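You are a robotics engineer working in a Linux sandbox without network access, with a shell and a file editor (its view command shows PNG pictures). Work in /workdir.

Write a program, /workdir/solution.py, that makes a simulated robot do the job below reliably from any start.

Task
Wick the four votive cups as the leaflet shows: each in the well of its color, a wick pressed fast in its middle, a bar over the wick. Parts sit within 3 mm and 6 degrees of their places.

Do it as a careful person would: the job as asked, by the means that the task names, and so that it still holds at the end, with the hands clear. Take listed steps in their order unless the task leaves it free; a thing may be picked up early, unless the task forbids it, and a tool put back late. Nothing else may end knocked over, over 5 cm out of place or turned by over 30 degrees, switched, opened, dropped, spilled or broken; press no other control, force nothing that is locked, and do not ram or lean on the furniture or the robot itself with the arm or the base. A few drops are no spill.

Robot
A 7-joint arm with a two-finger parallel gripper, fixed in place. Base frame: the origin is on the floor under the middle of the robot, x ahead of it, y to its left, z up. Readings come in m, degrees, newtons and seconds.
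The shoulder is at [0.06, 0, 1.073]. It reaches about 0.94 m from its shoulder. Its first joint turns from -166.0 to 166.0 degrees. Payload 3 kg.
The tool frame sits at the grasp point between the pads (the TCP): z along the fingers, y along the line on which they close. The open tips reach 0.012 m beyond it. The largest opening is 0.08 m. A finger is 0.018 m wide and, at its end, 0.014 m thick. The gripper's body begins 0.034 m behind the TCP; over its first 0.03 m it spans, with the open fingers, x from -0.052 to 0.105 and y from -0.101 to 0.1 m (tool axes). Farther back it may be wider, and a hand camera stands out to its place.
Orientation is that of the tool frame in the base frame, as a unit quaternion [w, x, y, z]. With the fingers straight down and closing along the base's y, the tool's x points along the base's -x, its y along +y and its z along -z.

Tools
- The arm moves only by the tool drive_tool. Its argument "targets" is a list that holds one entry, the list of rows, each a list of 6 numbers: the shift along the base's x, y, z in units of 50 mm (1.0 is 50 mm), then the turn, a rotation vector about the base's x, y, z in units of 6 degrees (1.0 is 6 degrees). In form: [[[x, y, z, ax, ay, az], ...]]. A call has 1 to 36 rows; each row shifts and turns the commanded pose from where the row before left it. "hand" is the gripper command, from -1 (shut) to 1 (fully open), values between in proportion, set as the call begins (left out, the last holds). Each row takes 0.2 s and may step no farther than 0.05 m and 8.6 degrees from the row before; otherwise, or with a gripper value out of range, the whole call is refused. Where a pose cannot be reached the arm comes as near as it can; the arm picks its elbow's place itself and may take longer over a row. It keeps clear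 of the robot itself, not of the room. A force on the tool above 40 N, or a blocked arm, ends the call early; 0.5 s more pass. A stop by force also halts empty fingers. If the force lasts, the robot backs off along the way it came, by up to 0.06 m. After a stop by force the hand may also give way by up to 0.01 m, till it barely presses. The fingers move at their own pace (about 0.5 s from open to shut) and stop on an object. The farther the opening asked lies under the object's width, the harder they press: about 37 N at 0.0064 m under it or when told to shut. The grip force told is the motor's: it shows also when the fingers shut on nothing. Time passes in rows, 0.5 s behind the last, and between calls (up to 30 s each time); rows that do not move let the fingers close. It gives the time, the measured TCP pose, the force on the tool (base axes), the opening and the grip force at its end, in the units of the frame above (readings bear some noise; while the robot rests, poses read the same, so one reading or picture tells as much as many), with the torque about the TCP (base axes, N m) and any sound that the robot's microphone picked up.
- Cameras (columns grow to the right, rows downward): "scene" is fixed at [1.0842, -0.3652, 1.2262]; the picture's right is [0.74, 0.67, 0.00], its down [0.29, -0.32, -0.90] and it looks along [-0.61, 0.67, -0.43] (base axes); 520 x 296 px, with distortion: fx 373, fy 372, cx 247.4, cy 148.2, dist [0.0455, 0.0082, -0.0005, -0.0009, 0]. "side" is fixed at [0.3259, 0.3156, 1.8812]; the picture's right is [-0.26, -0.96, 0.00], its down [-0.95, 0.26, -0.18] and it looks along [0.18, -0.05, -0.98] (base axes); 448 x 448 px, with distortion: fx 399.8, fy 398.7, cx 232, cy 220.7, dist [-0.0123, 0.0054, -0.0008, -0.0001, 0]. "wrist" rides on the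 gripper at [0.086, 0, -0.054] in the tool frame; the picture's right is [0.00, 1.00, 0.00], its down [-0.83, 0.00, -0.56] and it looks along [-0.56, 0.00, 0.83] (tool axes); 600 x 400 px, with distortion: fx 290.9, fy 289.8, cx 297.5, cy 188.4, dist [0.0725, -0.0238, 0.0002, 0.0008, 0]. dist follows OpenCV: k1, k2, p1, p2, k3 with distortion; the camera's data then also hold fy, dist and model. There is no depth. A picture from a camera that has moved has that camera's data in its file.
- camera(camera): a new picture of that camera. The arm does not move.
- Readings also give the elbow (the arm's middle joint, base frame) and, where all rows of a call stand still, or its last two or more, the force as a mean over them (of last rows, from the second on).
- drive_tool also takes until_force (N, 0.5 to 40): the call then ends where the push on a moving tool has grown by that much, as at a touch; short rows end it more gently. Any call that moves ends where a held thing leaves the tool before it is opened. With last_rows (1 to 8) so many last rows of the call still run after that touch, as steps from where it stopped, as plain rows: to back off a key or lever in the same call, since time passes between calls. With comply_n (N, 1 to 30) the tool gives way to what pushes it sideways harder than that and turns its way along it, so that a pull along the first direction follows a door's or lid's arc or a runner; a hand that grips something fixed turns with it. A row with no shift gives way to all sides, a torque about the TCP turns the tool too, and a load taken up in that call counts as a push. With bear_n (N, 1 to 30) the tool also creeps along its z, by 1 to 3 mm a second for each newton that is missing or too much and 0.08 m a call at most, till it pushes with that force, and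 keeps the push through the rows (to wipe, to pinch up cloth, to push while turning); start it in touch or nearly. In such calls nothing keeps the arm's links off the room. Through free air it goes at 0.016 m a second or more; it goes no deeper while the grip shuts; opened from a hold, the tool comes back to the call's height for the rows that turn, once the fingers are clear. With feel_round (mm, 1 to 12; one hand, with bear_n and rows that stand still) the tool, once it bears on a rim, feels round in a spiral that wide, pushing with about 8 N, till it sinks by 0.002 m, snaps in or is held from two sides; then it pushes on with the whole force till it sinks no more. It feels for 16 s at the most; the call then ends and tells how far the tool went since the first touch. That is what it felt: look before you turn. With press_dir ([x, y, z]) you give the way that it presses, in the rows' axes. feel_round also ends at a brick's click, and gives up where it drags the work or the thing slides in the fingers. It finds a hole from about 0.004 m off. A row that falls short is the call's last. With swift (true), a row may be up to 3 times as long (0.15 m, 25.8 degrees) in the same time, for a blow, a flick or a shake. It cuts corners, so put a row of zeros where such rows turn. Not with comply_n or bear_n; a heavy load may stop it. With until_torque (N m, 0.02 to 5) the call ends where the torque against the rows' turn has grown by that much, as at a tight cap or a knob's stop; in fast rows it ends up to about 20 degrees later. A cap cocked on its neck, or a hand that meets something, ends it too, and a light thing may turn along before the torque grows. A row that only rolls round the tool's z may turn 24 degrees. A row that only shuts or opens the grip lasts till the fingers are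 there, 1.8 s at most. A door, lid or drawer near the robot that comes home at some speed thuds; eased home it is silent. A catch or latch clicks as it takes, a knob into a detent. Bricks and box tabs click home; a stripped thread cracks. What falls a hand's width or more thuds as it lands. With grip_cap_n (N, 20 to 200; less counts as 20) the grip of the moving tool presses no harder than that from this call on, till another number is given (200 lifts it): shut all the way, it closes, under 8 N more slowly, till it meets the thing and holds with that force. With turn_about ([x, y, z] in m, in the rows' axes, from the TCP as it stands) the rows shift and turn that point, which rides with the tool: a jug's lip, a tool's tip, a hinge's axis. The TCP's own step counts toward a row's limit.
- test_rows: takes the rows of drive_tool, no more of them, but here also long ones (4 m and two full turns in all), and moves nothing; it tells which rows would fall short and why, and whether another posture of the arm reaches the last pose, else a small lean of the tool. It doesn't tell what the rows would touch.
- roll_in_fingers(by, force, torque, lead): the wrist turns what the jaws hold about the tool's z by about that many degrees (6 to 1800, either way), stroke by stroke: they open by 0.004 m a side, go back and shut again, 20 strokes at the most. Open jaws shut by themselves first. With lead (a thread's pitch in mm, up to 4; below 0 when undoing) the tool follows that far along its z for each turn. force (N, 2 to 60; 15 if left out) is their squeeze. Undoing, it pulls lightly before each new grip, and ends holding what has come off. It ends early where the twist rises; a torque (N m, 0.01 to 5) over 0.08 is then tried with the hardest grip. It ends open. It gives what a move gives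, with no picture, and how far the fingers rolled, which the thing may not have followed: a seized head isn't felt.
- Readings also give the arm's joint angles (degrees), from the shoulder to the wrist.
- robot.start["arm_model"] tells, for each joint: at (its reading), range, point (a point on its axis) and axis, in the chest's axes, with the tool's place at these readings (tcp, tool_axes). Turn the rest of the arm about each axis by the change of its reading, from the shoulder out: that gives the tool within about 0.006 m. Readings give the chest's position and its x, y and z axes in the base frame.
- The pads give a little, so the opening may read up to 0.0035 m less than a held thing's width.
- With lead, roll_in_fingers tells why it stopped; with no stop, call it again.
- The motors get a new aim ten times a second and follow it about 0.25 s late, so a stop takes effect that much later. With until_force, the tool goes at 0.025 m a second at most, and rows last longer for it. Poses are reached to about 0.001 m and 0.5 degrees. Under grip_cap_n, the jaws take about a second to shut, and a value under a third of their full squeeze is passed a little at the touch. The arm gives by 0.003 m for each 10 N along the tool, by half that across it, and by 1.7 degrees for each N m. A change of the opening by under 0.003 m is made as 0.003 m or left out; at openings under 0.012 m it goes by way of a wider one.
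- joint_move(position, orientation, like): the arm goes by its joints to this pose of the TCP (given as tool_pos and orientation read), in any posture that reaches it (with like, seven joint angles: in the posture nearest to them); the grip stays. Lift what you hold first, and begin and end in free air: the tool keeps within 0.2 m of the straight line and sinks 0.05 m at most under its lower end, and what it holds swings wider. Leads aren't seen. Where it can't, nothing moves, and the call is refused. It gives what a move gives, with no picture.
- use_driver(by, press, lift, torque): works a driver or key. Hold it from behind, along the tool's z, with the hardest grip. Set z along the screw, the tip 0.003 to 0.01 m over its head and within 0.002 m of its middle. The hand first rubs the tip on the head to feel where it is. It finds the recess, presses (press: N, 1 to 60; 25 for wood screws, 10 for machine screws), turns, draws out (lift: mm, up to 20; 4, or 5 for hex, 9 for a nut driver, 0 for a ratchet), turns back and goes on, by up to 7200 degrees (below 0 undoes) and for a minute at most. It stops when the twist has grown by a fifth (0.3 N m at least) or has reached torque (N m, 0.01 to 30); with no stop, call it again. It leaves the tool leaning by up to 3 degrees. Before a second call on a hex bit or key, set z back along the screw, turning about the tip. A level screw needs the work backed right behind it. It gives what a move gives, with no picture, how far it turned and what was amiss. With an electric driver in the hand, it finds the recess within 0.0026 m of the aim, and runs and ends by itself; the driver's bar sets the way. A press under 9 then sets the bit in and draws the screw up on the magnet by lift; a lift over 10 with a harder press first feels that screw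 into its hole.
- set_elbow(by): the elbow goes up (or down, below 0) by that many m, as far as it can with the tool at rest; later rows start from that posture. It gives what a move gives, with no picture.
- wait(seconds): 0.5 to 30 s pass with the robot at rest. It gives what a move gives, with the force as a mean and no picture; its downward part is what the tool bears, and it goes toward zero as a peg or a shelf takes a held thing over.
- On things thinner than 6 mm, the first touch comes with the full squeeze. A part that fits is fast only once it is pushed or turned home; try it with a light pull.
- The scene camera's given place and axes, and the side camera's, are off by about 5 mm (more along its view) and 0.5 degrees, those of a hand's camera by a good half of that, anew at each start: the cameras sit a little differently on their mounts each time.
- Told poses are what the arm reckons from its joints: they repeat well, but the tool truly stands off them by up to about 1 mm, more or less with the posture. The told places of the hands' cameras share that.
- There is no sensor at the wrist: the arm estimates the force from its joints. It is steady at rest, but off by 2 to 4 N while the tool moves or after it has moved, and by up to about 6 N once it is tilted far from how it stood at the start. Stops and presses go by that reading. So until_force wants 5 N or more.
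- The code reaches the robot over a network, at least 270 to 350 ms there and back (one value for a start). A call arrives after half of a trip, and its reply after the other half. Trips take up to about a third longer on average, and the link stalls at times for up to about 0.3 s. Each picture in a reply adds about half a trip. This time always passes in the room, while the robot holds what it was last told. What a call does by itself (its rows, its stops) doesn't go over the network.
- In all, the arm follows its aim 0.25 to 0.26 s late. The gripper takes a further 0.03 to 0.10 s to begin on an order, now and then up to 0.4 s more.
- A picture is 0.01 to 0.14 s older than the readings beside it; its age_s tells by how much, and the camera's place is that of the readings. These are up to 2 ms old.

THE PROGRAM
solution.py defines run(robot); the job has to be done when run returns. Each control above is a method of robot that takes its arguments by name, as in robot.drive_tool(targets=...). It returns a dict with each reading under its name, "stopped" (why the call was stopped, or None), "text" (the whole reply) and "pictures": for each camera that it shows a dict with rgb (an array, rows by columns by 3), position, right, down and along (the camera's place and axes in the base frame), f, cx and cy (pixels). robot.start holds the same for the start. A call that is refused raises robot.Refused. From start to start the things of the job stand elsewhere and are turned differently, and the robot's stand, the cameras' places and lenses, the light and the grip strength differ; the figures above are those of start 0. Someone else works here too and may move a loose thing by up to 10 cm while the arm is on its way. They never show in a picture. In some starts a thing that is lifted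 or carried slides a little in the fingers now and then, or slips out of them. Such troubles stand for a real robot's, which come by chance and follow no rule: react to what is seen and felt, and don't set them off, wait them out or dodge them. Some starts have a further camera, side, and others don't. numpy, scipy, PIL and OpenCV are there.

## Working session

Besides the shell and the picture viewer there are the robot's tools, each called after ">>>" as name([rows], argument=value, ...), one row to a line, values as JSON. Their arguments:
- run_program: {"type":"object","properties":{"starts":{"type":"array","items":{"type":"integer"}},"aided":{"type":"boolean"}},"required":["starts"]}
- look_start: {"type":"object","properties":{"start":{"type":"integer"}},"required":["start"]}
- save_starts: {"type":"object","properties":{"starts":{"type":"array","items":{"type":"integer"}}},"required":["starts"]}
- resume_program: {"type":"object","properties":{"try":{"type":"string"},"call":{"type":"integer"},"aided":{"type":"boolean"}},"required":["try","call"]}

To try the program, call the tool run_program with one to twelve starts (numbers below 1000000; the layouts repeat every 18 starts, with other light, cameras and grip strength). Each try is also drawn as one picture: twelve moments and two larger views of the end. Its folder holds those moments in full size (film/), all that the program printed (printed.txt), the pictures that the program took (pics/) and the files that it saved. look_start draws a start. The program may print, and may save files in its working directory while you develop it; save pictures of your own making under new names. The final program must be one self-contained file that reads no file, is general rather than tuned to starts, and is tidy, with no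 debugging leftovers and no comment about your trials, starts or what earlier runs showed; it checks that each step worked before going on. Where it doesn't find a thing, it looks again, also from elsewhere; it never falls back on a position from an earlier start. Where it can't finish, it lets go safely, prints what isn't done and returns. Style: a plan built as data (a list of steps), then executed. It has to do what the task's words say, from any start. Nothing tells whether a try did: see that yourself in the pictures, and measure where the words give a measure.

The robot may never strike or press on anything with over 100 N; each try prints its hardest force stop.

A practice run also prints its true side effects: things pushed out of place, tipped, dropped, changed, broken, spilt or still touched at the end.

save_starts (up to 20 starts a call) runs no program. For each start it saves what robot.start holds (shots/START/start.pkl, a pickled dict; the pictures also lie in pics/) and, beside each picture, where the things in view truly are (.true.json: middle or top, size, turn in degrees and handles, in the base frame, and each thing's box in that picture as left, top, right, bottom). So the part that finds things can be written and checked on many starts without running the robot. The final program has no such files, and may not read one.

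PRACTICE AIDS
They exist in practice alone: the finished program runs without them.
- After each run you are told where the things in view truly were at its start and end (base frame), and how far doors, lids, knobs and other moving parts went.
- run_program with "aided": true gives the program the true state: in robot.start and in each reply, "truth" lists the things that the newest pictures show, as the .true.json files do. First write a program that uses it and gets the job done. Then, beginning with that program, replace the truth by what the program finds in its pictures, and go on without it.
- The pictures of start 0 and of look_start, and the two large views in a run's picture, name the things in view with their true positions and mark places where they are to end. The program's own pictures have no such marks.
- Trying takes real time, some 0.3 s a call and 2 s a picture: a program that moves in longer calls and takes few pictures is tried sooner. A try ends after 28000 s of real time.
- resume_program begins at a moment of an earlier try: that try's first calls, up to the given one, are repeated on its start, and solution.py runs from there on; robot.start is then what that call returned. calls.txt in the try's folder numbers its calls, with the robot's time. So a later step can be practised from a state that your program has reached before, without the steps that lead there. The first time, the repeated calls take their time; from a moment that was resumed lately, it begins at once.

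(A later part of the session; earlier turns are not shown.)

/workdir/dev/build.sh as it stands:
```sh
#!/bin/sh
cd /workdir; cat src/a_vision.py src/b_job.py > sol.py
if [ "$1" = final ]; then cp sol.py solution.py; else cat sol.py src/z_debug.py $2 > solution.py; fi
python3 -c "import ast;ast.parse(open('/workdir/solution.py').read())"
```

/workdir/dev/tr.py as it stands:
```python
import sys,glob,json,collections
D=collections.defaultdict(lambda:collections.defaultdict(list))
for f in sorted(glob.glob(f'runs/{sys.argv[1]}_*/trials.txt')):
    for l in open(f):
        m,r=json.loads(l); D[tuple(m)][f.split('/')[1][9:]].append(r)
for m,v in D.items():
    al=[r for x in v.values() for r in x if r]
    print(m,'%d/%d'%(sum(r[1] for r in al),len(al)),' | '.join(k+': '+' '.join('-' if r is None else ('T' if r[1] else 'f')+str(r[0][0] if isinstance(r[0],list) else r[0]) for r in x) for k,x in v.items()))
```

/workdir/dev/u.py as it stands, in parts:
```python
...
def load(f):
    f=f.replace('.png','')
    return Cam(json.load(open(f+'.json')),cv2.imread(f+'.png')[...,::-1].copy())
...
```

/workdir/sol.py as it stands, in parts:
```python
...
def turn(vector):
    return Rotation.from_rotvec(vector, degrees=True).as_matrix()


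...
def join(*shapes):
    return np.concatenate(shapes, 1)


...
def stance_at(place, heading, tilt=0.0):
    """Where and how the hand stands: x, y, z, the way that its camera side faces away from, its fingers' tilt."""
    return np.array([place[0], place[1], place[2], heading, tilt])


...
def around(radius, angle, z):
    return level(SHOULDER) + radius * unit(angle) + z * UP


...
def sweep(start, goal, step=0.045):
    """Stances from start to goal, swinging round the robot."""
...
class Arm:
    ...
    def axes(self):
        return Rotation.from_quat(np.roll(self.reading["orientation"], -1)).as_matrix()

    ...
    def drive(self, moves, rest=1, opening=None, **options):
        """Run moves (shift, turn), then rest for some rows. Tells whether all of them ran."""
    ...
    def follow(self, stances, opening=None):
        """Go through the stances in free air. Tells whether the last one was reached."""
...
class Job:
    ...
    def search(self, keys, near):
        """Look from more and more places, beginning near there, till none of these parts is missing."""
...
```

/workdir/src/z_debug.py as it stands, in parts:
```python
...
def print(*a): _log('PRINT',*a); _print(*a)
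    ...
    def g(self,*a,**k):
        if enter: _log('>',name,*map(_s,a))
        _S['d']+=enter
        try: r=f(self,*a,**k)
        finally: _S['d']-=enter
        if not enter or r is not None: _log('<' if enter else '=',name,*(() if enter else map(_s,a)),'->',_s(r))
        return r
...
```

```bash
cd /workdir; python3 dev/tr.py 039 2>&1 | cut -c1-400; python3 dev/tr.py 038 2>&1 | cut -c1-300; python3 dev/tr.py 037 2>&1 | cut -c1-300; sed -n 1,200p dev/exp8.py | tail -32
```

```text
('pull', 'open') 11/12 72: f2 T4 T0 T2 | 74: T0 T0 | 76: T5 T0 T0 T1 | 80: T2 | 86: T1
('press', 0.002) 4/11 72: T3.1 f4.3 f3.3 T2.1 | 74: T3.3 f3.8 | 76: f3.3 f3.7 f4.2 f3.9 | 86: T4.1
('top', 0.002) 6/11 72: f4.1 T4.4 T6.1 T5.2 | 74: f2.5 f2.4 | 76: T4.0 f5.0 f5.5 T3.5 | 86: T3.2
('pull', 'lower') 5/9 72: T4 - f1 T0 | 74: f0 T0 | 76: f0 T1 T0 - | 86: f0
('press', 0.004) 5/11 72: T3.7 T8.2 T7.8 f3.7 | 74: T7.2 f8.2 | 76: f8.5 f7.5 f8.1 f7.9 | 86: T8.4
('top', 0.004) 1/11 72: f0.5 f7.3 f0.4 T7.3 | 74: f1.8 f7.2 | 76: f0.3 f-0.2 f2.3 f8.0 | 86: f1.0
('topf', 10) 0/11 72: f2.1 f1.8 f1.3 f1.8 | 74: f1.1 f2.2 | 76: f2.8 f3.2 f1.6 f1.3 | 86: f3.2
('none', 0) 0/9 72: fNone fNone fNone fNone | 74: fNone | 76: fNone fNone fNone fNone
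('press', 0.001) 3/9 72: f1.9 f2.2 f-0.9 T0.8 | 74: T2.2 | 76: f2.2 T2.1 f0.5 f1.9
('top', 0.001) 9/9 72: T1.9 T4.4 T3.1 T3.2 | 74: T2.2 | 76: T3.3 T2.6 T5.1 T2.0
    return ok,cu['tilt'],wk['tilt']
def rearm(j,a,w):
    a.grip(0.02); a.shift(w+0.825*UP-a.place,0.01); a.grip(0)
    if a.opening<0.0012: raise Setback('no wick')
    a.drive([(np.array(x),Z3) for x in([0.003,0,0],[-0.006,0,0],[0.003,0,0],UP*0.01,UP*0.012)]); a.shift(w+0.828*UP-a.place,0.005); a.grip(0.016)
def top(j,a,w,depth=None,force=None,step=0.0003):
    side=0.007*unit(a.stance[3]+90)
    a.shift(w+0.855*UP-a.place,0.01); a.drive([(side,Z3)],rest=3,opening=0); a.shift(w+side+0.8465*UP-a.place,0.004); f0=a.reading['force'][2]
    if force: a.shift(-0.02*UP,0.001,until_force=force)
    else: a.shift((0.845-depth-a.place[2])*UP,step,rest=2)
    r=(round(a.reading['force'][2]-f0,1),round(a.place[2],4)); a.shift(0.012*UP,0.004); a.grip(0.03); return r
def trial(j,a,c,w,m):
    info=None
    if m[0]=='pull':
        for n in range(6):
            if j.press_and_pull(c,0.002): break
        else: return None
        info=n
        if m[1]=='lower':
            h=j.measure_rim(c,j.look(),MOVABLE,(0.001,0.001,0.007))[2]-SEATED_RIM; a.shift(-(h-0.0005)*UP,0.0005)
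        a.grip(0.016)
    if m[0]=='press':
        a.shift(w+0.825*UP-a.place); a.grip(0); f0=a.reading['force'][2]; a.shift(-m[1]*UP,0.0003,rest=2); info=round(a.reading['force'][2]-f0,1); a.grip(0.016)
    if m[0]=='top': info=top(j,a,w,depth=m[1])
    if m[0]=='topf': info=top(j,a,w,force=m[1])
    return info,*tipping(j,a,c,w)
MODES=[('pull','open'),('press',0.002),('top',0.002),('pull','lower'),('press',0.004),('top',0.004),('topf',10),('none',0),('press',0.001),('top',0.001)]
def _run(robot):
    j,a,w=setup(robot); out=open('trials.txt','w')
    for i in range(40):
        m=MODES[i%len(MODES)]; rearm(j,a,w); out.write(_json.dumps([m,trial(j,a,'green',w,m)],default=lambda x:bool(x))+'\n'); out.flush()
    a.rise(1.0); a.follow(sweep(a.stance,stance_at(around(0.5,azimuth(a.place),1.1),a.stance[3],0)))
```

```bash
cd /workdir; grep -n "" runs/046_start137/out.txt | sed -n '/last\|lay_bar red/,$p' | awk 'NR>25' | head -90 | cut -c1-170; head -5 runs/046_start137/calls.txt; python3 -c "
import json
L=json.load(open('runs/046_start137/log.json')); print(L[-1])"
```

```text
304: 647.6 #413     m bar q0.97 d [ 0.   0.3  0.5 -0.5 -0.   0.1] tool [-1.  1. 71.] err [ 0.4 -0.5  0.5] tilt 0
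305: 647.6 #413   < check_seat -> 
306: 650.1 #415 m plate q0.93 d [-0.1 -0.1  0.   0.   0.   0. ] tool  err [ 0.8 -0.7  0.1] tilt 0
307: 650.1 #415 > wick_offset red
308: 652.2 #417   m rim q0.91 d [-0.3 -0.2  0.1  0.   0.  -0. ] tool [ 0.6 40.4 68.1] err [ 1.1 -1.1  0.1] tilt 0
309: 654.4 #419   m rim q0.94 d [-0.2 -0.3  0.3  0.   0.  -0.1] tool [ -0.4 -38.9  68.1] err [ 1.1 -1.2  0.3] tilt 0
310: 654.4 #419 < wick_offset -> [0.0002 0.0004 0.    ]
311: 656.5 #421 m rim q0.92 d [-0.4 -0.4 -0.   0.  -0.  -0. ] tool [ 0.6  0.9 55.2] err [ 1.  -1.3 -0. ] tilt 0
312: 656.5 #421 > press_and_pull red [0.2581 0.5701 0.833 ] 0
313: 663.0 #425   m rim q0.74 d [-0.2  0.1  0.2  0.   0.  -0. ] tool [-0.   0.8 36.2] err [ 1.1 -0.8  0.2] tilt 0
314: 668.3 #429 < press_and_pull -> False
315: 668.3 #429 PULL red True 0 False [0.752, 0.752]
316: 668.3 #429 > press_and_pull red [0.2581 0.5701 0.833 ] 1.2000
317: 675.1 #434   m rim q0.78 d [-0.3 -0.2  0.2  0.   0.  -0. ] tool [ 0.   0.8 36. ] err [ 1.1 -1.1  0.2] tilt 0
318: 680.1 #438 < press_and_pull -> False
319: 680.1 #438 PULL red True 1.2 False [0.752, 0.752]
320: 680.1 #438 > press_and_pull red [0.2581 0.5701 0.833 ] 1.2000
321: 686.9 #443   m rim q0.68 d [-0.1 -0.2  0.1  0.   0.  -0. ] tool [-0.1 -0.3 36.1] err [ 1.3 -1.2  0.1] tilt 0
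322: 692.0 #447 < press_and_pull -> False
323: 692.0 #447 PULL red True 1.2 False [0.752, 0.752]
324: 692.0 #447 > press_and_pull red [0.2581 0.5701 0.833 ] 2
325: 703.0 #455   m rim q0.77 d [-0.2 -0.3 -0.   0.  -0.  -0. ] tool [-0.1  1.1 36. ] err [ 1.1 -1.2 -0. ] tilt 0
326: 708.0 #459 < press_and_pull -> False
327: 708.0 #459 PULL red True 2 False [0.752, 0.752]
328: 708.0 #459 > press_and_pull red [0.2581 0.5701 0.833 ] 1.2000
329: 716.2 #465   m rim q0.77 d [-0.1 -0.3 -0.   0.  -0.  -0. ] tool [ 0.2  0.1 35.3] err [ 1.2 -1.2 -0. ] tilt 0
330: 721.5 #469 < press_and_pull -> False
331: 721.5 #469 PULL red True 1.2 False [0.752, 0.752]
332: 721.5 #469 > press_and_pull red [0.2581 0.5701 0.833 ] 2
333: 731.0 #476   m rim q0.83 d [-0.1 -0.2  0.1  0.  -0.  -0.1] tool [ 0.2  0.5 35.8] err [ 1.2 -1.1  0.1] tilt 0
334: 736.1 #480 < press_and_pull -> False
335: 736.1 #480 PULL red True 2 False [0.752, 0.752]
336: 736.1 #480 > press_and_pull red [0.2581 0.5701 0.833 ] 1.2000
337: 745.6 #487   m rim q0.77 d [-0.1 -0.1  0.1  0.  -0.  -0.1] tool [ 0.3  0.5 36. ] err [ 1.2 -1.1  0.1] tilt 0
338: 750.7 #491 < press_and_pull -> False
339: 750.7 #491 PULL red True 1.2 False [0.752, 0.752]
340: 750.7 #491 > press_and_pull red [0.2581 0.5701 0.833 ] 3
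341: 761.6 #499   m rim q0.76 d [-0.2 -0.4  0.2  0.   0.  -0. ] tool [ 0.6  0.5 36.3] err [ 1.1 -0.3  0.2] tilt 0
342: 766.7 #503 < press_and_pull -> False
343: 766.7 #503 PULL red True 3 False [0.752, 0.752]
344: 766.7 #503 > press_and_pull red [0.2581 0.5701 0.833 ] 1.2000
345: 774.9 #509   m rim q0.80 d [ 0.  -0.7 -0.   0.  -0.  -0.1] tool [ 0.6  0.6 35.7] err [ 1.4 -0.6 -0. ] tilt 0
346: 780.1 #513 < press_and_pull -> False
347: 780.1 #513 PULL red True 1.2 False [0.752, 0.752]
348: 780.1 #513 > press_and_pull red [0.2581 0.5701 0.833 ] 2
349: 791.1 #521   m rim q0.77 d [-0.2 -1.1  0.1  0.   0.  -0. ] tool [ 0.4  0.2 36.2] err [ 1.1 -1.   0.1] tilt 0
350: 796.1 #525 < press_and_pull -> False
351: 796.1 #525 PULL red True 2 False [0.752, 0.752]
352: 796.1 #525 > press_and_pull red [0.2581 0.5701 0.833 ] 5
353: 811.2 #536   m rim q0.67 d [-0.2 -1.3  0.1  0.   0.  -0. ] tool [ 1.4  0.2 36. ] err [ 0.2 -1.2  0.1] tilt 0
354: 816.3 #540 < press_and_pull -> False
355: 816.3 #540 PULL red True 5 False [0.752, 0.752]
356: 818.3 #541 PRINT last look at the red cup: the wick does not stand a light pull
357: 819.9 #542 > lay_bar red
358: 819.9 #542   > check_seat bar red
359: 821.7 #544     m plate q0.94 d [ 0.1 -0.3  0.   0.   0.   0. ] tool  err [ 0.9 -1.   0.1] tilt 0
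360: 821.7 #544     m bar q0.95 d [ 0.6 -1.5  0.3  2.8 -0.   0.1] tool [ 2.  -0.3 71.8] err [ 1.  -0.7  0.3] tilt 0
361: 821.7 #544   < check_seat -> 
362: 824.1 #546 m plate q0.93 d [ 0.1 -0.   0.  -0.   0.   0. ] tool  err [ 1.  -1.   0.1] tilt 0
363: 824.1 #546 > wick_offset red
364: 826.2 #548   m rim q0.91 d [-0.4 -0.8  0.1  0.   0.  -0. ] tool [ 0.4 41.  67.8] err [ 0.1 -1.   0.1] tilt 0
365: 828.5 #550   m rim q0.90 d [-0.1 -1.1  0.3  0.   0.  -0. ] tool [  0.9 -39.1  68.5] err [ 0.4 -1.4  0.3] tilt 0
366: 828.5 #550 < wick_offset -> [-0.     -0.0002  0.    ]
367: 830.5 #552 m rim q0.95 d [-0.3 -0.9  0.1  0.   0.  -0. ] tool [ 0.6  1.  55. ] err [ 0.3 -1.2  0.1] tilt 0
368: 830.5 #552 > press_and_pull red [0.2582 0.5686 0.833 ] 0
369: 837.0 #556   m rim q0.81 d [-0.2 -0.9  0.1  0.  -0.  -0. ] tool [-0.7  0.7 36.5] err [ 0.3 -1.1  0.1] tilt 0
370: 842.1 #560 < press_and_pull -> False
371: 842.1 #560 PULL red True 0 False [0.752, 0.752]
372: 842.1 #560 > press_and_pull red [0.2582 0.5686 0.833 ] 1.2000
373: 850.2 #566   m rim q0.77 d [-0.3 -0.7  0.2  0.   0.  -0. ] tool [-0.7  0.8 36.3] err [ 0.3 -1.   0.2] tilt 0
374: 855.5 #570 < press_and_pull -> False
375: 855.5 #570 PULL red True 1.2 False [0.752, 0.752]
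376: 855.5 #570 > press_and_pull red [0.2582 0.5686 0.833 ] 1.2000
377: 862.5 #575   m rim q0.84 d [-0.  -0.9  0.   0.   0.  -0. ] tool [-0.6  0.8 35.9] err [ 0.5 -1.2  0. ] tilt 0
378: 867.8 #579 < press_and_pull -> False
379: 867.8 #579 PULL red True 1.2 False [0.752, 0.752]
380: 867.8 #579 > press_and_pull red [0.2582 0.5686 0.833 ] 2
381: 878.7 #587   m rim q0.78 d [-0.4 -0.7  0.2  0.   0.   0. ] tool [ 0.5  0.1 35.6] err [ 0.2 -1.   0.2] tilt 0
382: 883.8 #591 < press_and_pull -> False
383: 883.8 #591 PULL red True 2 False [0.752, 0.752]
384: 883.8 #591 > press_and_pull red [0.2582 0.5686 0.833 ] 1.2000
385: 892.0 #597   m rim q0.75 d [-0.1 -0.9  0.1  0.   0.  -0. ] tool [-0.2  0.8 35.9] err [ 0.4 -1.2  0.1] tilt 0
386: 897.0 #601 < press_and_pull -> False
387: 897.0 #601 PULL red True 1.2 False [0.752, 0.752]
388: 897.0 #601 > press_and_pull red [0.2582 0.5686 0.833 ] 2
389: 906.6 #608   m rim q0.73 d [-0.1 -0.6  0.1  0.   0.  -0. ] tool [-0.6  0.6 36.3] err [ 0.5 -0.9  0.1] tilt 0
390: 911.7 #612 < press_and_pull -> False
391: 911.7 #612 PULL red True 2 False [0.752, 0.752]
392: 911.7 #612 > press_and_pull red [0.2582 0.5686 0.833 ] 1.2000
393: 919.9 #618   m rim q0.78 d [-0.  -0.9  0.1  0.   0.  -0. ] tool [ 0.2  0.7 35.5] err [ 0.5 -1.1  0.1] tilt 0
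1 4.1 s drive_tool
2 4.4 s camera
3 6.9 s drive_tool
4 7.2 s camera
5 9.3 s drive_tool
{'tag': 'x', 'n': 1188, 'truth': [{'name': 'pouring plate', 'centre': [0.128, 0.572, 0.75], 'size': [0.35, 0.11, 0.02], 'yaw': -6.0, 'tilt': 0, 'foot_top_z': [0.74, 0.76]}, {'name': 'white votive cup', 'centre': [0.002, 0.598, 0.778], 'size': [0.056, 0.056, 0.052], 'yaw': -80.0, 'tilt': 0, 'foot_top_z': [0.752, 0.804]}, {'name': 'votive wick', 'centre': [0.258, 0.568, 0.795], 'size': [0.02, 0.02, 0.075], 'yaw': 84.0, 'tilt': 0, 'foot_top_z': [0.758, 0.833]}, {'name': 'centering bar', 'centre': [0.175, 0.58, 0.806], 'size': [0.074, 0.016, 0.014], 'yaw': -95.0, 'tilt': 0, 'foot_top_z': [0.799, 0.813]}, {'name': 'green votive cup', 'centre': [0.087, 0.587, 0.778], 'size': [0.056, 0.056, 0.052], 'yaw': -85.0, 'tilt': 0, 'foot_top_z': [0.752, 0.804]}, {'name': 'votive wick', 'centre': [0.088, 0.587, 0.799], 'size': [0.02, 0.02, 0.075], 'yaw': -96.0, 'tilt': 1, 'foot_top_z': [0.762, 0.837]}, {'name': 'centering bar', 'centre': [0.259, 0.569, 0.806], 'size': [0.074, 0.016, 0.014], 'yaw': 89.0, 'tilt': 0, 'foot_top_z': [0.799, 0.813]}, {'name': 'blue votive cup', 'centre': [0.173, 0.58, 0.778], 'size': [0.056, 0.056, 0.052], 'yaw': 59.0, 'tilt': 0, 'foot_top_z': [0.752, 0.804]}, {'name': 'votive wick', 'centre': [0.174, 0.58, 0.795], 'size': [0.02, 0.02, 0.075], 'yaw': 18.0, 'tilt': 0, 'foot_top_z': [0.758, 0.833]}, {'name': 'centering bar', 'centre': [0.088, 0.587, 0.806], 'size': [0.074, 0.016, 0.014], 'yaw': -94.0, 'tilt': 0, 'foot_top_z': [0.799, 0.813]}, {'name': 'red votive cup', 'centre': [0.258, 0.57, 0.778], 'size': [0.056, 0.056, 0.052], 'yaw': -138.0, 'tilt': 0, 'foot_top_z': [0.752, 0.804]}, {'name': 'votive wick', 'centre': [0.002, 0.597, 0.795], 'size': [0.02, 0.02, 0.075], 'yaw':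 22.0, 'tilt': 0, 'foot_top_z': [0.758, 0.833]}, {'name': 'centering bar', 'centre': [0.003, 0.597, 0.806], 'size': [0.074, 0.016, 0.014], 'yaw': 85.0, 'tilt': 0, 'foot_top_z': [0.799, 0.813]}, {'name': 'leaflet', 'centre': [0.125, 0.81, 0.873], 'size': [0.42, 0.193, 0.265], 'yaw': 8.0, 'tilt': 0, 'foot_top_z': [0.74, 1.005]}], 'time_s': 1692.2, 'tool_pos': [0.0878, 0.5876, 0.8436], 'orientation': [0.0, -0.672, 0.74, -0.001], 'opening': 0.0014, 'joint angles': [70.9, 27.5, 16.3, 118.6, -13.1, 35.7, 11.7]}
```

```bash
cd /workdir; cat > dev/t25.py <<'E'
import re,glob,json,sys,numpy as np,pickle
from scipy.spatial.transform import Rotation as R
rows=[]
num=lambda s:[float(x) for x in re.findall(r'-?[\d.]+(?:e-?\d+)?',s)]
for d in sorted(glob.glob('runs/046*')):
    A={int(r[0]):r for r in json.load(open(d+'/aim.json'))}; L={l['n']:l for l in json.load(open(d+'/log.json'))}
    lines=open(d+'/out.txt').read().split('\n'); wy=[]; cy=[]; by=[]
    for l in lines:
        m=re.search(r'm (wick|held cup|bar) q(\S+) d \[(.*?)\] tool \[(.*?)\]',l)
        if m and float(m[2])>0.6:
            t=num(m[4]); dd=num(m[3])
            if m[1]=='wick' and 60<t[2]<75 and abs(dd[2])>0.001: wy.append(t[1])
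            if m[1]=='held cup': cy.append(t[1])
    print(d,'wick y',np.round(np.median(wy),2),np.round(np.std(wy),2),len(wy),'cup y',np.round(np.median(cy),2),np.round(np.std(cy),2))
    for i,l in enumerate(lines):
        m=re.search(r'#(\d+) PULL (\w+) (\w+) ([\d.]+) (\w+) \[(.*)\]',l)
        if not m: continue
        j=i
        while 'press_and_pull' not in lines[j] or '>' not in lines[j].split('press_and')[0]: j-=1
        n0=int(re.search(r'#(\d+)',lines[j])[1]); n1=int(m[1])
        r=[x for x in lines[j:i] if 'm rim' in x][0]; mm=re.search(r'd \[(.*?)\] tool \[(.*?)\]',r)
        cams=[n for n in range(n0+1,n1+1) if n in L]; b,a=L[cams[0]],L[cams[1]]
        ax=R.from_quat(np.roll(b['orientation'],-1)).as_matrix()
        e=np.array([A[n][1:4] for n in range(cams[0]-1,cams[1]) if n in A]); F=np.array([A[n][-1] for n in range(cams[0]-1,cams[1]) if n in A])
        lat=(e-e[0])@ax; z=num(m[6])
        rows.append(dict(s=int(d[-3:]),c=m[2],bar=m[3]=='True',f=float(m[4]),ok=z[1]-z[0]>0.0015,tool=num(mm[2]),d=np.array(num(mm[1])[:3])@ax,bw=np.median(wy),bc=np.median(cy),lat=lat,F=F-F[0],op=b['opening'],tilt=ax[2,:2]*57.3))
pickle.dump(rows,open('/tmp/rows.pkl','wb'))
def table(name,key,edges,sel=lambda r:r['f']>0):
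    for bar in(0,1):
        out=[]
        for lo,hi in zip(edges,edges[1:]):
            x=[r['ok'] for r in rows if sel(r) and r['bar']==bar and lo<=key(r)<hi]; out.append('%g..%g: %d/%d'%(lo,hi,sum(x),len(x)))
        print(name,'bar' if bar else '   ',' | '.join(out))
E9=[-9,-1,-.6,-.3,0,.3,.6,1,9]
table('dy-wick',lambda r:r['tool'][1]-r['bw'],E9); table('dy-cup ',lambda r:r['tool'][1]-r['bc'],E9); table('dx',lambda r:r['tool'][0],E9)
table('jit x',lambda r:r['lat'][-2][0],E9); table('jit y',lambda r:r['lat'][-2][1],E9)
table('jit',lambda r:np.hypot(*r['lat'][:-1,:2].T).max(),[0,.1,.2,.3,.5,.8,9])
table('liftjit',lambda r:np.hypot(*(r['lat'][-1,:2])),[0,.1,.2,.3,.5,.8,9])
table('F',lambda r:r['F'][:-1].max(),[0,1.5,2,2.5,3,4,5,20]); table('steps',lambda r:len(r['F'])-2,[0,2,3,4,5,7,12])
table('wellx',lambda r:r['d'][0],E9); table('welly',lambda r:r['d'][1],E9); table('z',lambda r:r['tool'][2],[30,35,35.5,36,36.5,40])
E
python3 dev/t25.py
```

```text
runs/046_start132 wick y -0.2 0.08 6 cup y 0.0 0.07
runs/046_start133 wick y 0.2 0.09 3 cup y 0.5 0.06
runs/046_start134 wick y -0.1 0.32 6 cup y 0.1 0.0
runs/046_start135 wick y 0.95 0.72 4 cup y 0.2 0.05
runs/046_start136 wick y 0.5 0.36 4 cup y -0.05 0.05
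runs/046_start137 wick y -0.1 0.18 7 cup y -0.1 0.04
runs/046_start138 wick y 0.0 0.17 8 cup y 0.1 0.05
runs/046_start139 wick y 0.3 0.14 7 cup y 0.2 0.06
runs/046_start140 wick y -0.05 0.05 2 cup y 0.1 0.04
runs/046_start141 wick y -0.7 0.2 6 cup y -0.8 0.03
dy-wick     -9..-1: 0/0 | -1..-0.6: 0/0 | -0.6..-0.3: 0/0 | -0.3..0: 0/0 | 0..0.3: 0/0 | 0.3..0.6: 0/0 | 0.6..1: 0/0 | 1..9: 0/0
dy-wick bar -9..-1: 5/21 | -1..-0.6: 7/32 | -0.6..-0.3: 6/27 | -0.3..0: 1/16 | 0..0.3: 4/24 | 0.3..0.6: 3/21 | 0.6..1: 2/23 | 1..9: 2/55
dy-cup      -9..-1: 0/0 | -1..-0.6: 0/0 | -0.6..-0.3: 0/0 | -0.3..0: 0/0 | 0..0.3: 0/0 | 0.3..0.6: 0/0 | 0.6..1: 0/0 | 1..9: 0/0
dy-cup  bar -9..-1: 4/20 | -1..-0.6: 6/30 | -0.6..-0.3: 6/26 | -0.3..0: 5/14 | 0..0.3: 2/25 | 0.3..0.6: 3/24 | 0.6..1: 2/26 | 1..9: 2/54
dx     -9..-1: 0/0 | -1..-0.6: 0/0 | -0.6..-0.3: 0/0 | -0.3..0: 0/0 | 0..0.3: 0/0 | 0.3..0.6: 0/0 | 0.6..1: 0/0 | 1..9: 0/0
dx bar -9..-1: 3/13 | -1..-0.6: 5/20 | -0.6..-0.3: 4/40 | -0.3..0: 3/32 | 0..0.3: 1/33 | 0.3..0.6: 3/26 | 0.6..1: 3/24 | 1..9: 8/31
jit x     -9..-1: 0/0 | -1..-0.6: 0/0 | -0.6..-0.3: 0/0 | -0.3..0: 0/0 | 0..0.3: 0/0 | 0.3..0.6: 0/0 | 0.6..1: 0/0 | 1..9: 0/0
jit x bar -9..-1: 0/0 | -1..-0.6: 0/3 | -0.6..-0.3: 0/18 | -0.3..0: 22/153 | 0..0.3: 8/37 | 0.3..0.6: 0/7 | 0.6..1: 0/1 | 1..9: 0/0
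jit y     -9..-1: 0/0 | -1..-0.6: 0/0 | -0.6..-0.3: 0/0 | -0.3..0: 0/0 | 0..0.3: 0/0 | 0.3..0.6: 0/0 | 0.6..1: 0/0 | 1..9: 0/0
jit y bar -9..-1: 0/0 | -1..-0.6: 0/0 | -0.6..-0.3: 0/3 | -0.3..0: 10/60 | 0..0.3: 19/140 | 0.3..0.6: 1/14 | 0.6..1: 0/2 | 1..9: 0/0
jit     0..0.1: 0/0 | 0.1..0.2: 0/0 | 0.2..0.3: 0/0 | 0.3..0.5: 0/0 | 0.5..0.8: 0/0 | 0.8..9: 0/0
jit bar 0..0.1: 13/48 | 0.1..0.2: 14/80 | 0.2..0.3: 2/37 | 0.3..0.5: 1/33 | 0.5..0.8: 0/16 | 0.8..9: 0/5
liftjit     0..0.1: 0/0 | 0.1..0.2: 0/0 | 0.2..0.3: 0/0 | 0.3..0.5: 0/0 | 0.5..0.8: 0/0 | 0.8..9: 0/0
liftjit bar 0..0.1: 2/18 | 0.1..0.2: 9/48 | 0.2..0.3: 6/43 | 0.3..0.5: 10/63 | 0.5..0.8: 2/34 | 0.8..9: 1/13
F     0..1.5: 0/0 | 1.5..2: 0/0 | 2..2.5: 0/0 | 2.5..3: 0/0 | 3..4: 0/0 | 4..5: 0/0 | 5..20: 0/0
F bar 0..1.5: 0/19 | 1.5..2: 8/52 | 2..2.5: 10/55 | 2.5..3: 10/37 | 3..4: 1/22 | 4..5: 1/20 | 5..20: 0/14
steps     0..2: 0/0 | 2..3: 0/0 | 3..4: 0/0 | 4..5: 0/0 | 5..7: 0/0 | 7..12: 0/0
steps bar 0..2: 13/61 | 2..3: 15/83 | 3..4: 2/25 | 4..5: 0/30 | 5..7: 0/11 | 7..12: 0/9
wellx     -9..-1: 0/0 | -1..-0.6: 0/0 | -0.6..-0.3: 0/0 | -0.3..0: 0/0 | 0..0.3: 0/0 | 0.3..0.6: 0/0 | 0.6..1: 0/0 | 1..9: 0/0
wellx bar -9..-1: 0/0 | -1..-0.6: 1/6 | -0.6..-0.3: 4/21 | -0.3..0: 2/29 | 0..0.3: 6/21 | 0.3..0.6: 2/24 | 0.6..1: 7/72 | 1..9: 8/46
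welly     -9..-1: 0/0 | -1..-0.6: 0/0 | -0.6..-0.3: 0/0 | -0.3..0: 0/0 | 0..0.3: 0/0 | 0.3..0.6: 0/0 | 0.6..1: 0/0 | 1..9: 0/0
welly bar -9..-1: 0/0 | -1..-0.6: 3/18 | -0.6..-0.3: 7/41 | -0.3..0: 5/65 | 0..0.3: 4/45 | 0.3..0.6: 7/28 | 0.6..1: 2/15 | 1..9: 2/7
z     30..35: 0/0 | 35..35.5: 0/0 | 35.5..36: 0/0 | 36..36.5: 0/0 | 36.5..40: 0/0
z bar 30..35: 0/4 | 35..35.5: 3/22 | 35.5..36: 15/85 | 36..36.5: 11/99 | 36.5..40: 1/9
```

```bash
cd /workdir; sed -i 's/#(\\d+) PULL/#(\\d+)\\s+PULL/' dev/t25.py; python3 dev/t25.py | tail -n +11 | grep -v " bar "; python3 - <<'E'
import pickle,numpy as np
rows=pickle.load(open('/tmp/rows.pkl','rb'))
np.set_printoptions(precision=1,suppress=True,linewidth=200)
for r in rows:
    if r['s'] in (137,139) and r['f']>0 and (r['s']==139 or r['c']!='red' or not r['bar']): print(r['s'],r['c'][0],int(r['bar']),r['f'],'OK' if r['ok'] else '--',r['tool'][:2],'F',r['F'][1:],'x',r['lat'][1:,0],'y',r['lat'][1:,1],'z',r['lat'][1:,2])
E
```

```text
dy-wick     -9..-1: 5/28 | -1..-0.6: 7/9 | -0.6..-0.3: 7/13 | -0.3..0: 7/15 | 0..0.3: 6/12 | 0.3..0.6: 4/11 | 0.6..1: 3/7 | 1..9: 2/5
dy-cup      -9..-1: 2/19 | -1..-0.6: 6/12 | -0.6..-0.3: 13/23 | -0.3..0: 4/10 | 0..0.3: 7/12 | 0.3..0.6: 3/10 | 0.6..1: 4/9 | 1..9: 2/5
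dx     -9..-1: 6/18 | -1..-0.6: 4/15 | -0.6..-0.3: 8/12 | -0.3..0: 6/10 | 0..0.3: 3/10 | 0.3..0.6: 4/9 | 0.6..1: 3/11 | 1..9: 7/15
jit x     -9..-1: 0/0 | -1..-0.6: 0/0 | -0.6..-0.3: 0/0 | -0.3..0: 30/66 | 0..0.3: 11/34 | 0.3..0.6: 0/0 | 0.6..1: 0/0 | 1..9: 0/0
jit y     -9..-1: 0/0 | -1..-0.6: 0/0 | -0.6..-0.3: 0/1 | -0.3..0: 24/61 | 0..0.3: 17/37 | 0.3..0.6: 0/1 | 0.6..1: 0/0 | 1..9: 0/0
jit     0..0.1: 15/27 | 0.1..0.2: 18/50 | 0.2..0.3: 7/18 | 0.3..0.5: 1/5 | 0.5..0.8: 0/0 | 0.8..9: 0/0
liftjit     0..0.1: 6/10 | 0.1..0.2: 4/20 | 0.2..0.3: 13/26 | 0.3..0.5: 13/23 | 0.5..0.8: 4/15 | 0.8..9: 1/6
F     0..1.5: 0/1 | 1.5..2: 1/7 | 2..2.5: 13/38 | 2.5..3: 26/50 | 3..4: 1/2 | 4..5: 0/1 | 5..20: 0/1
steps     0..2: 13/36 | 2..3: 25/56 | 3..4: 2/5 | 4..5: 1/2 | 5..7: 0/0 | 7..12: 0/1
wellx     -9..-1: 0/0 | -1..-0.6: 4/6 | -0.6..-0.3: 8/20 | -0.3..0: 7/18 | 0..0.3: 10/24 | 0.3..0.6: 7/17 | 0.6..1: 4/11 | 1..9: 1/4
welly     -9..-1: 1/1 | -1..-0.6: 3/13 | -0.6..-0.3: 7/16 | -0.3..0: 8/14 | 0..0.3: 10/20 | 0.3..0.6: 7/14 | 0.6..1: 4/17 | 1..9: 1/5
z     30..35: 0/0 | 35..35.5: 8/10 | 35.5..36: 13/38 | 36..36.5: 15/39 | 36.5..40: 5/13
137 w 0 1.2 OK [-0.5, 1.2] F [ 2.6 -2.7] x [ 0. -0.] y [0.2 0. ] z [-0.3  1.2]
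137 g 0 1.2 -- [-0.4, 0.9] F [ 2.5 -1.7] x [ 0.  -0.1] y [0.2 0.1] z [-0.5  0.2]
137 g 0 1.2 -- [-0.4, 0.7] F [ 2.5 -2.7] x [-0.1  0.2] y [ 0.1 -0. ] z [-0.5  0.2]
137 g 0 2.0 -- [-0.8, 0.6] F [-0.1  2.5 -2. ] x [ 0.  -0.1  0.1] y [0.  0.1 0.3] z [-0.5 -0.9 -0.3]
137 g 0 1.2 OK [-0.6, 0.1] F [-0.1 -0.1  2.3 -2.5] x [-0.   0.  -0.1 -0. ] y [-0.1  0.  -0.2 -0.4] z [-0.5 -1.  -1.4  0.1]
137 b 0 1.2 OK [-0.3, 0.8] F [-0.1  2.5 -3.2] x [-0.  -0.1  0.1] y [-0.1  0.1  0.1] z [-0.5 -0.9  0.4]
137 r 0 1.2 -- [-1.7, 0.2] F [ 0.   2.6 -0.6] x [ 0.  -0.1 -0.8] y [ 0.   0.1 -0.2] z [-0.5 -0.9 -0.4]
137 r 0 1.2 OK [-0.6, 0.2] F [-0.1  2.5 -1.9] x [ 0.  -0.1 -0.1] y [0.  0.1 0.1] z [-0.5 -0.9  0.5]
137 b 1 1.2 -- [-0.4, 2.6] F [ 1.1  0.9  1.5 -2.2] x [0.1 0.1 0.  0.3] y [-0.  -0.   0.1  0.1] z [-0.1 -0.5 -0.7  0.8]
137 b 1 1.2 -- [-1.2, 1.8] F [ 0.   1.4 -1.8] x [ 0.  -0.1  0.2] y [0.  0.1 0.1] z [-0.5 -0.5  0. ]
137 b 1 2.0 -- [-0.6, 2.8] F [ 0.1  1.2  1.9  2.  -2. ] x [ 0.  -0.1 -0.1 -0.   0.1] y [0.  0.2 0.4 0.5 0.5] z [-0.5 -0.5 -0.8 -1.1 -0.2]
137 b 1 1.2 -- [0.4, 2.2] F [ 0.   1.   1.   2.2 -2. ] x [ 0.   0.  -0.1 -0.2  0.4] y [0.  0.1 0.2 0.3 0.4] z [-0.5 -0.5 -1.  -1.3  0.1]
137 b 1 2.0 -- [-0.1, 2.1] F [ 0.   1.5  1.5  2.5 -1.4] x [0.  0.3 0.4 0.3 0.4] y [ 0.  -0.2 -0.2 -0.1  0.3] z [-0.5 -0.4 -0.9 -1.2  0.1]
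137 b 1 1.2 -- [-0.4, 1.7] F [ 0.   1.8 -1.8] x [ 0.  -0.1  0.4] y [ 0.   0.  -0.1] z [-0.5 -0.6  0.4]
137 b 1 3.0 -- [-0.5, 1.9] F [ 1.7  1.8  2.7  3.1 -1.7] x [-0.1  0.  -0.1 -0.2  0.1] y [ 0.   0.   0.1  0.1 -0.1] z [-0.  -0.5 -0.7 -1.1  0.5]
137 b 1 1.2 -- [-0.4, 1.6] F [ 0.   2.  -2.2] x [0.  0.  0.2] y [ 0.  0. -0.] z [-0.5 -0.6  0.2]
137 b 1 2.0 -- [-0.6, 1.5] F [ 0.1  1.7  1.7  2.7 -1.1] x [ 0.  -0.1  0.  -0.1  0.2] y [0.  0.1 0.1 0.1 0.1] z [-0.5 -0.6 -1.  -1.6 -0.4]
137 b 1 5.0 -- [-0.4, 1.5] F [ 0.   1.6  1.6  2.5  4.1  4.3  6.6 -1.6] x [ 0.  -0.2 -0.1 -0.2 -0.5 -0.4 -0.6 -0.4] y [0.  0.  0.  0.  0.1 0.  0.1 0. ] z [-0.5 -0.6 -1.  -1.4 -1.8 -2.4 -2.9 -0.1]
137 g 1 1.2 -- [0.7, 1.7] F [ 1.1  0.3  0.9  1.2  3.  -2.6] x [-0.2 -0.1  0.1 -0.  -0.3  0.3] y [ 0.   0.  -0.1 -0.1  0.   0.1] z [-0.  -0.5 -0.7 -1.2 -1.5  0.5]
137 g 1 1.2 -- [1.0, 1.1] F [ 1.6 -2.2] x [-0.1 -0.1] y [0.1 0.1] z [-0.1  0.5]
137 g 1 2.0 -- [1.0, 1.0] F [ 0.   1.4  2.1 -2.3] x [ 0.  -0.1 -0.2  0. ] y [-0.   0.1  0.2  0.3] z [-0.5 -0.6 -1.   0.2]
137 g 1 1.2 -- [1.0, 1.0] F [ 1.4 -1.6] x [-0.1  0. ] y [0.  0.1] z [0.1 0.5]
139 w 0 1.2 -- [-1.0, 0.1] F [ 2.8 -0.6] x [0.1 0.2] y [-0.2 -0.1] z [-0.4  0.8]
139 w 0 1.2 OK [-1.2, 0.1] F [ 2.6 -0.7] x [-0.1  0.1] y [-0.1  0.1] z [-0.5  0.8]
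139 g 0 1.2 -- [-1.4, 0.0] F [ 2.6 -0.5] x [0.  0.1] y [-0.1 -0.1] z [-0.4  0.5]
139 g 0 1.2 -- [-1.0, -0.4] F [ 2.8 -0.8] x [-0.1 -0. ] y [-0.2 -0.1] z [-0.4  0.8]
139 g 0 2.0 -- [-1.3, 0.3] F [ 0.1  1.1  2.7 -1.1] x [ 0.  -0.1 -0.1  0. ] y [-0.  -0.2 -0.3 -0.1] z [-0.5 -0.5 -0.9  0.5]
139 g 0 1.2 -- [-1.6, 0.7] F [ 0.   2.6 -0.5] x [ 0.  0. -0.] y [-0. -0.  0.] z [-0.5 -0.9  0.3]
139 g 0 2.0 OK [-0.9, -0.2] F [-0.4  2.4 -0.8] x [ 0.  -0.1  0.1] y [-0.  -0.1  0.1] z [-0.5 -0.9  0.6]
139 b 0 1.2 -- [-0.7, 0.6] F [ 2.5 -0.1] x [-0.1  0.1] y [-0.1 -0.1] z [-0.4  0.7]
139 b 0 1.2 -- [-0.8, 0.1] F [-0.1  2.  -1.6] x [-0.   0.1  0. ] y [-0.  -0.1 -0.1] z [-0.5 -0.9  0.3]
139 b 0 2.0 -- [-1.0, 0.2] F [ 2.5 -0.8] x [-0.1 -0.1] y [-0.1 -0.1] z [-0.5  0.7]
139 b 0 1.2 -- [-1.4, 0.4] F [ 2.7 -0.1] x [0.1 0.3] y [-0.1 -0.1] z [-0.4  0.6]
139 b 0 2.0 -- [-0.7, 0.6] F [-0.1  2.3 -0.1] x [-0.  -0.1  0.4] y [-0.  -0.1 -0.4] z [-0.5 -1.  -0.1]
139 b 0 1.2 OK [-0.9, 0.6] F [-0.1  2.4 -1.1] x [-0.  -0.1  0.2] y [-0.  -0.1  0.2] z [-0.5 -1.   0.5]
139 r 0 1.2 -- [-1.9, 1.4] F [ 0.1  2.2 -0.9] x [-0.   0.1 -0.1] y [-0.   0.   0.4] z [-0.5 -0.9 -0.2]
139 r 0 1.2 -- [-0.7, 1.1] F [ 0.   0.2  2.1 -2.6] x [ 0.1  0.1  0.  -0.1] y [ 0.1  0.  -0.3 -0.4] z [-0.5 -0.9 -1.4  0.9]
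139 r 0 2.0 OK [-1.3, 0.6] F [ 2.3 -0.3] x [0.1 0.2] y [-0.1  0.2] z [-0.5  1. ]
139 r 1 1.2 OK [-0.5, 0.7] F [ 0.1  2.7 -1.5] x [0.  0.  0.1] y [ 0.  -0.1 -0.4] z [-0.5 -0.9  0.5]
139 b 1 1.2 OK [-0.8, 0.7] F [ 0.1  2.6 -0.9] x [ 0.   0.  -0.1] y [0.  0.  0.4] z [-0.5 -0.9  0.7]
139 w 1 1.2 OK [-1.7, -0.1] F [ 0.   2.9 -0.8] x [ 0.  -0.1  0.1] y [-0.  -0.1  0.1] z [-0.5 -1.   0.3]
```

```bash
cd /workdir; python3 - <<'E'
import json,numpy as np
np.set_printoptions(precision=1,suppress=True,linewidth=200)
A=np.array(json.load(open('runs/046_start139/aim.json')))
print('n err(xyz) cmd(xyz) rows stop Fz')
for r in A[(A[:,0]>186)&(A[:,0]<262)]: print(int(r[0]),r[1:4],r[4:7],int(r[7]),int(r[8]),r[9])
E
grep -n "press_and_pull white\|fix_wick white" runs/046_start139/out.txt | head -4; python3 -c "
import pickle; s=pickle.load(open('/workdir/shots/0/start.pkl','rb')); print(s.keys()); print(s['arm_model']); print(s['text'][:1500])"
```

```text
n err(xyz) cmd(xyz) rows stop Fz
188 [-0.1 -1.   1.7] [ 0.   0.  -0.5] 3 0 2.3
189 [-0.1 -1.1  0.8] [0.  0.  4.1] 2 0 -0.8
191 [-0.4 -2.1  1.3] [ 0.  0. 10.] 3 0 0.1
192 [ 0.1 -1.6  0.9] [  0.    0.  -12.1] 5 0 0.2
193 [ 0.1 -1.6  1. ] [0. 0. 0.] 3 0 0.1
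194 [-0.4 -1.9  1.6] [-0.4  0.6 -1.9] 3 0 0.2
195 [-0.4 -1.9  1.6] [0. 0. 0.] 7 0 0.4
197 [-0.3 -1.7  2. ] [ 0.   0.  -0.5] 3 0 3.2
198 [-0.3 -1.8  0.8] [0.  0.  4.1] 2 0 -0.4
200 [ 0.2 -1.4  1.5] [ 0.  0. 10.] 3 0 0.2
201 [-0.3 -1.6  1.2] [  0.   0. -12.] 5 0 -0.9
202 [-0.2 -1.6  1.3] [0. 0. 0.] 3 0 -0.9
203 [-0.6 -1.4  1.6] [ 0.3 -0.  -1.9] 3 0 -0.7
204 [-0.  -1.5  1.2] [0. 0. 0.] 7 0 -0.1
206 [-0.  -1.5  1.7] [ 0.   0.  -0.5] 3 0 0.0
207 [ 0.1 -1.3  1.7] [ 0.   0.  -0.5] 3 0 1.0
208 [ 0.1 -1.2  2.1] [ 0.   0.  -0.5] 3 0 2.6
209 [ 0.1 -1.4  0.7] [0.  0.  4.6] 2 0 -1.2
211 [-0.2 -1.4  1.6] [ 0.  0. 10.] 3 0 -0.5
212 [-0.6 -1.5  1.2] [  0.   0. -12.] 5 0 -0.3
213 [-0.5 -1.5  1.3] [0. 0. 0.] 3 0 -0.5
214 [ 0.3 -1.4  1.4] [ 0.3 -0.  -1.1] 3 0 0.4
215 [ 0.4 -1.4  1.4] [0. 0. 0.] 7 0 0.4
217 [ 0.4 -1.4  1.9] [ 0.   0.  -0.5] 3 0 0.4
218 [ 0.4 -1.4  2.3] [ 0.   0.  -0.5] 3 0 3.0
219 [ 0.4 -1.4  1.1] [0.  0.  4.1] 2 0 -0.1
221 [-0.3 -1.5  1.1] [ 0.  0. 10.] 3 0 0.2
222 [ 0.2 -1.6  1.5] [  0.    0.  -11.3] 4 0 -0.4
223 [ 0.2 -1.6  1.4] [0. 0. 0.] 3 0 -0.5
224 [-0.2 -1.5  1.3] [-0.7  0.1 -1.9] 3 0 0.0
225 [-0.1 -1.5  1.4] [0. 0. 0.] 7 0 0.2
227 [-0.1 -1.5  1.9] [ 0.   0.  -0.5] 3 0 -0.2
228 [-0.1 -1.4  2.3] [ 0.   0.  -0.5] 3 0 2.6
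229 [-0.1 -1.6  0.8] [0.  0.  4.1] 2 0 -0.6
231 [-0.2 -1.5  0.9] [0. 0. 0.] 3 0 0.4
232 [-0.3 -1.2  1.8] [ 0.  0. 30.] 6 0 0.5
233 [ 0.1 -1.   1.2] [ 327.3 -347.6   33.5] 20 0 -0.2
235 [-0.1 -1.   1.4] [  0.4   0.1 -64.4] 6 0 -0.2
237 [-0.3 -1.3  1.4] [0.2 0.2 0. ] 2 0 -0.2
238 [-0.2 -1.6  1.7] [  0.2   0.4 -35.2] 13 0 0.1
240 [-0.2 -1.5  2.2] [0. 0. 0.] 3 0 1.9
241 [-0.6 -1.6  2. ] [ 0.  0. 20.] 3 0 0.0
242 [-0.2 -2.   2. ] [-188.   330.5   62.4] 22 0 -1.3
243 [ 0.3 -1.6  1.8] [-80.5  78.6   0. ] 9 0 0.9
246 [-0.5 -1.8  1.5] [ 1.6 -0.8  0. ] 2 0 0.6
248 [-0.  -1.9  1.3] [  0.    0.  -47.9] 6 0 0.3
249 [-0.2 -1.8  1.9] [  0.   0. -13.] 6 0 0.4
250 [-0.2 -1.9  2.1] [0. 0. 0.] 3 0 0.3
251 [-0.1 -2.   1.7] [ 0.  0. 30.] 6 0 0.2
252 [ 0.  -1.7  1.6] [-1.7  0.6 26.2] 7 0 -0.4
254 [ 0.2 -1.8  1.7] [ 27.7  28.3 -12.9] 4 0 0.2
256 [-0.3 -1.6  1.8] [-56.1 -57.1  -0.1] 6 0 -0.2
258 [-0.4 -1.5  1.8] [ 28.4  28.4 -12.1] 4 0 -0.7
260 [-0.5 -1.2  2. ] [  1.9  -0.7 -20. ] 7 0 0.5
261 [-0.4 -1.2  2.1] [0. 0. 0.] 7 0 0.5
93: 230.6 #115 > fix_wick white
111: 274.1 #141   > press_and_pull white [0.3338 0.3995 0.833 ] 1.2000
115: 287.5 #150   > press_and_pull white [0.3338 0.3995 0.833 ] 1.2000
419: 946.3 #583 > press_and_pull white [0.3348 0.3985 0.833 ] 0
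dict_keys(['stopped', 'text', 'time_s', 'tool_pos', 'orientation', 'force', 'moment', 'opening', 'grasp_force', 'joint angles', 'elbow', 'chest position', 'chest axes', 'pictures', 'arm_model'])
{'at': [11.86, -21.75, 1.26, 150.14, 0.59, 51.61, 12.66], 'range': [[-164.0, 164.0], [-99.0, 99.0], [-164.0, 164.0], [6.0, 174.0], [-164.0, 164.0], [-33.0, 179.0], [-209.0, 119.0]], 'point': [[0.06, 0.0, 0.0], [0.06, 0.0, 0.0], [-0.0546, -0.0241, 0.2935], [0.02, -0.0065, 0.3241], [0.3634, 0.0715, 0.1502], [0.3634, 0.0715, 0.1502], [0.4493, 0.0908, 0.0432]], 'axis': [[0.0, 0.0, 1.0], [-0.2055, 0.9787, 0.0], [-0.3627, -0.0761, 0.9288], [-0.2255, 0.9742, -0.0082], [0.7647, 0.1718, -0.621], [-0.2192, 0.9757, -0.0001], [0.0, -0.0001, -1.0]], 'slides': [False, False, False, False, False, False, False], 'tcp': [0.4493, 0.0908, -0.0568], 'tool_axes': [[-1.0, -0.0001, 0.0], [-0.0001, 1.0, -0.0001], [0.0, -0.0001, -1.0]]}
time_s: 0.0
tool_pos: [0.4491, 0.0906, 1.0162]
orientation: [0.0, 0.0, 1.0, 0.0]
force: [0.0, 0.0, 0.0]
moment: [0.0, 0.0, 0.0]
opening: 0.08
grasp_force: 0.1
joint angles: [11.9, -21.8, 1.3, 150.1, 0.6, 51.6, 12.7]
elbow: [0.0201, -0.0071, 1.3969]
chest position: [0.0002, 0.0001, 1.073]
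chest axes: [[1.0, 0.0, 0.0], [0.0, 1.0, 0.0], [0.0, 0.0, 1.0]]
```

```bash
cd /workdir; cat > dev/exp11.py <<'E'


# ---- bench: how the arm follows small commands
def run(robot):
    a=Arm(robot); out=open('trials.txt','w')
    a.follow(sweep(a.stance,stance_at(around(0.6,60,0.95),60)))
    a.drive([],rest=5); p0=a.place; aim=np.zeros(3); R0=a.axes; e0=np.array(a.reading['elbow'])
    def go(tag,d,n=1,rest=2,**k):
        nonlocal aim
        d=np.array(d,float)/1000; d=turn([0,0,60])@d; aim=aim+d; a.drive([(d/n,np.zeros(3))]*n,rest=rest,**k); T=turn([0,0,-60])
        out.write('%s aim %s err %s rot %s F %s elbow %s\n'%(tag,np.round(T@aim*1000,2),np.round(T@(a.place-p0-aim)*1000,1),np.round(T@Rotation.from_matrix(a.axes@R0.T).as_rotvec(degrees=True),1),np.round(T@a.reading['force'],1),np.round(T@(np.array(a.reading['elbow'])-e0)*1000,1))); out.flush()
    for i in range(14): go('z',[0,0,-0.25])
    for i in range(3): go('wait',[0,0,0],rest=10)
    for i in range(10): go('x',[0.25,0,0])
    for i in range(10): go('y',[0,0.25,0])
    for s in(1.5,2.5,4,10):
        for i in range(3): go('up',[0,0,s]); go('dn',[0,0,-s])
    for i in range(3): go('upslow',[0,0,10],10); go('dnslow',[0,0,-10],10)
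    for i in range(3): go('wait',[0,0,0],rest=10)
    for i in range(8): go('zu',[0,0,-0.25],until_force=10)
E
sh dev/build.sh x dev/exp11.py
```

```text
(no output)
```

>>> run_program(starts=[137])

```text
start 137: the program ran to its end; ended at 133 s after 80 calls; force stops 0; side effects: none; picture: runs/047_start137/film.png
truly, at the start (base frame, m): pouring plate middle [0.128, 0.572, 0.75], turned -6.0 degrees; white votive cup middle [-0.07, 0.416, 0.766], turned -59.0 degrees; votive wick middle [0.335, 0.539, 0.777], turned 8.0 degrees; centering bar middle [0.312, 0.434, 0.747], turned -142.0 degrees; green votive cup middle [-0.122, 0.599, 0.766], turned -139.0 degrees; votive wick middle [0.413, 0.54, 0.777], turned -149.0 degrees; centering bar middle [0.369, 0.45, 0.747], turned 90.0 degrees; blue votive cup middle [-0.252, 0.621, 0.766], turned 95.0 degrees; votive wick middle [0.385, 0.703, 0.777], turned 5.0 degrees; centering bar middle [0.475, 0.659, 0.747], turned -62.0 degrees; red votive cup middle [0.131, 0.432, 0.766], turned -148.0 degrees; votive wick middle [0.394, 0.629, 0.777], turned 15.0 degrees; centering bar middle [0.476, 0.377, 0.747], turned 91.0 degrees
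truly, at the end (base frame, m): pouring plate middle [0.128, 0.572, 0.75], turned -6.0 degrees; white votive cup middle [-0.07, 0.416, 0.766], turned -59.0 degrees; votive wick middle [0.335, 0.539, 0.777], turned 8.0 degrees; centering bar middle [0.312, 0.434, 0.747], turned -142.0 degrees; green votive cup middle [-0.122, 0.599, 0.766], turned -139.0 degrees; votive wick middle [0.413, 0.54, 0.777], turned -149.0 degrees; centering bar middle [0.369, 0.45, 0.747], turned 90.0 degrees; blue votive cup middle [-0.252, 0.621, 0.766], turned 95.0 degrees; votive wick middle [0.385, 0.703, 0.777], turned 5.0 degrees; centering bar middle [0.475, 0.659, 0.747], turned -62.0 degrees; red votive cup middle [0.131, 0.432, 0.766], turned -148.0 degrees; votive wick middle [0.394, 0.629, 0.777], turned 15.0 degrees; centering bar middle [0.476, 0.377, 0.747], turned 91.0 degrees; leaflet middle [0.125, 0.81, 0.873], turned 8.0 degrees
```

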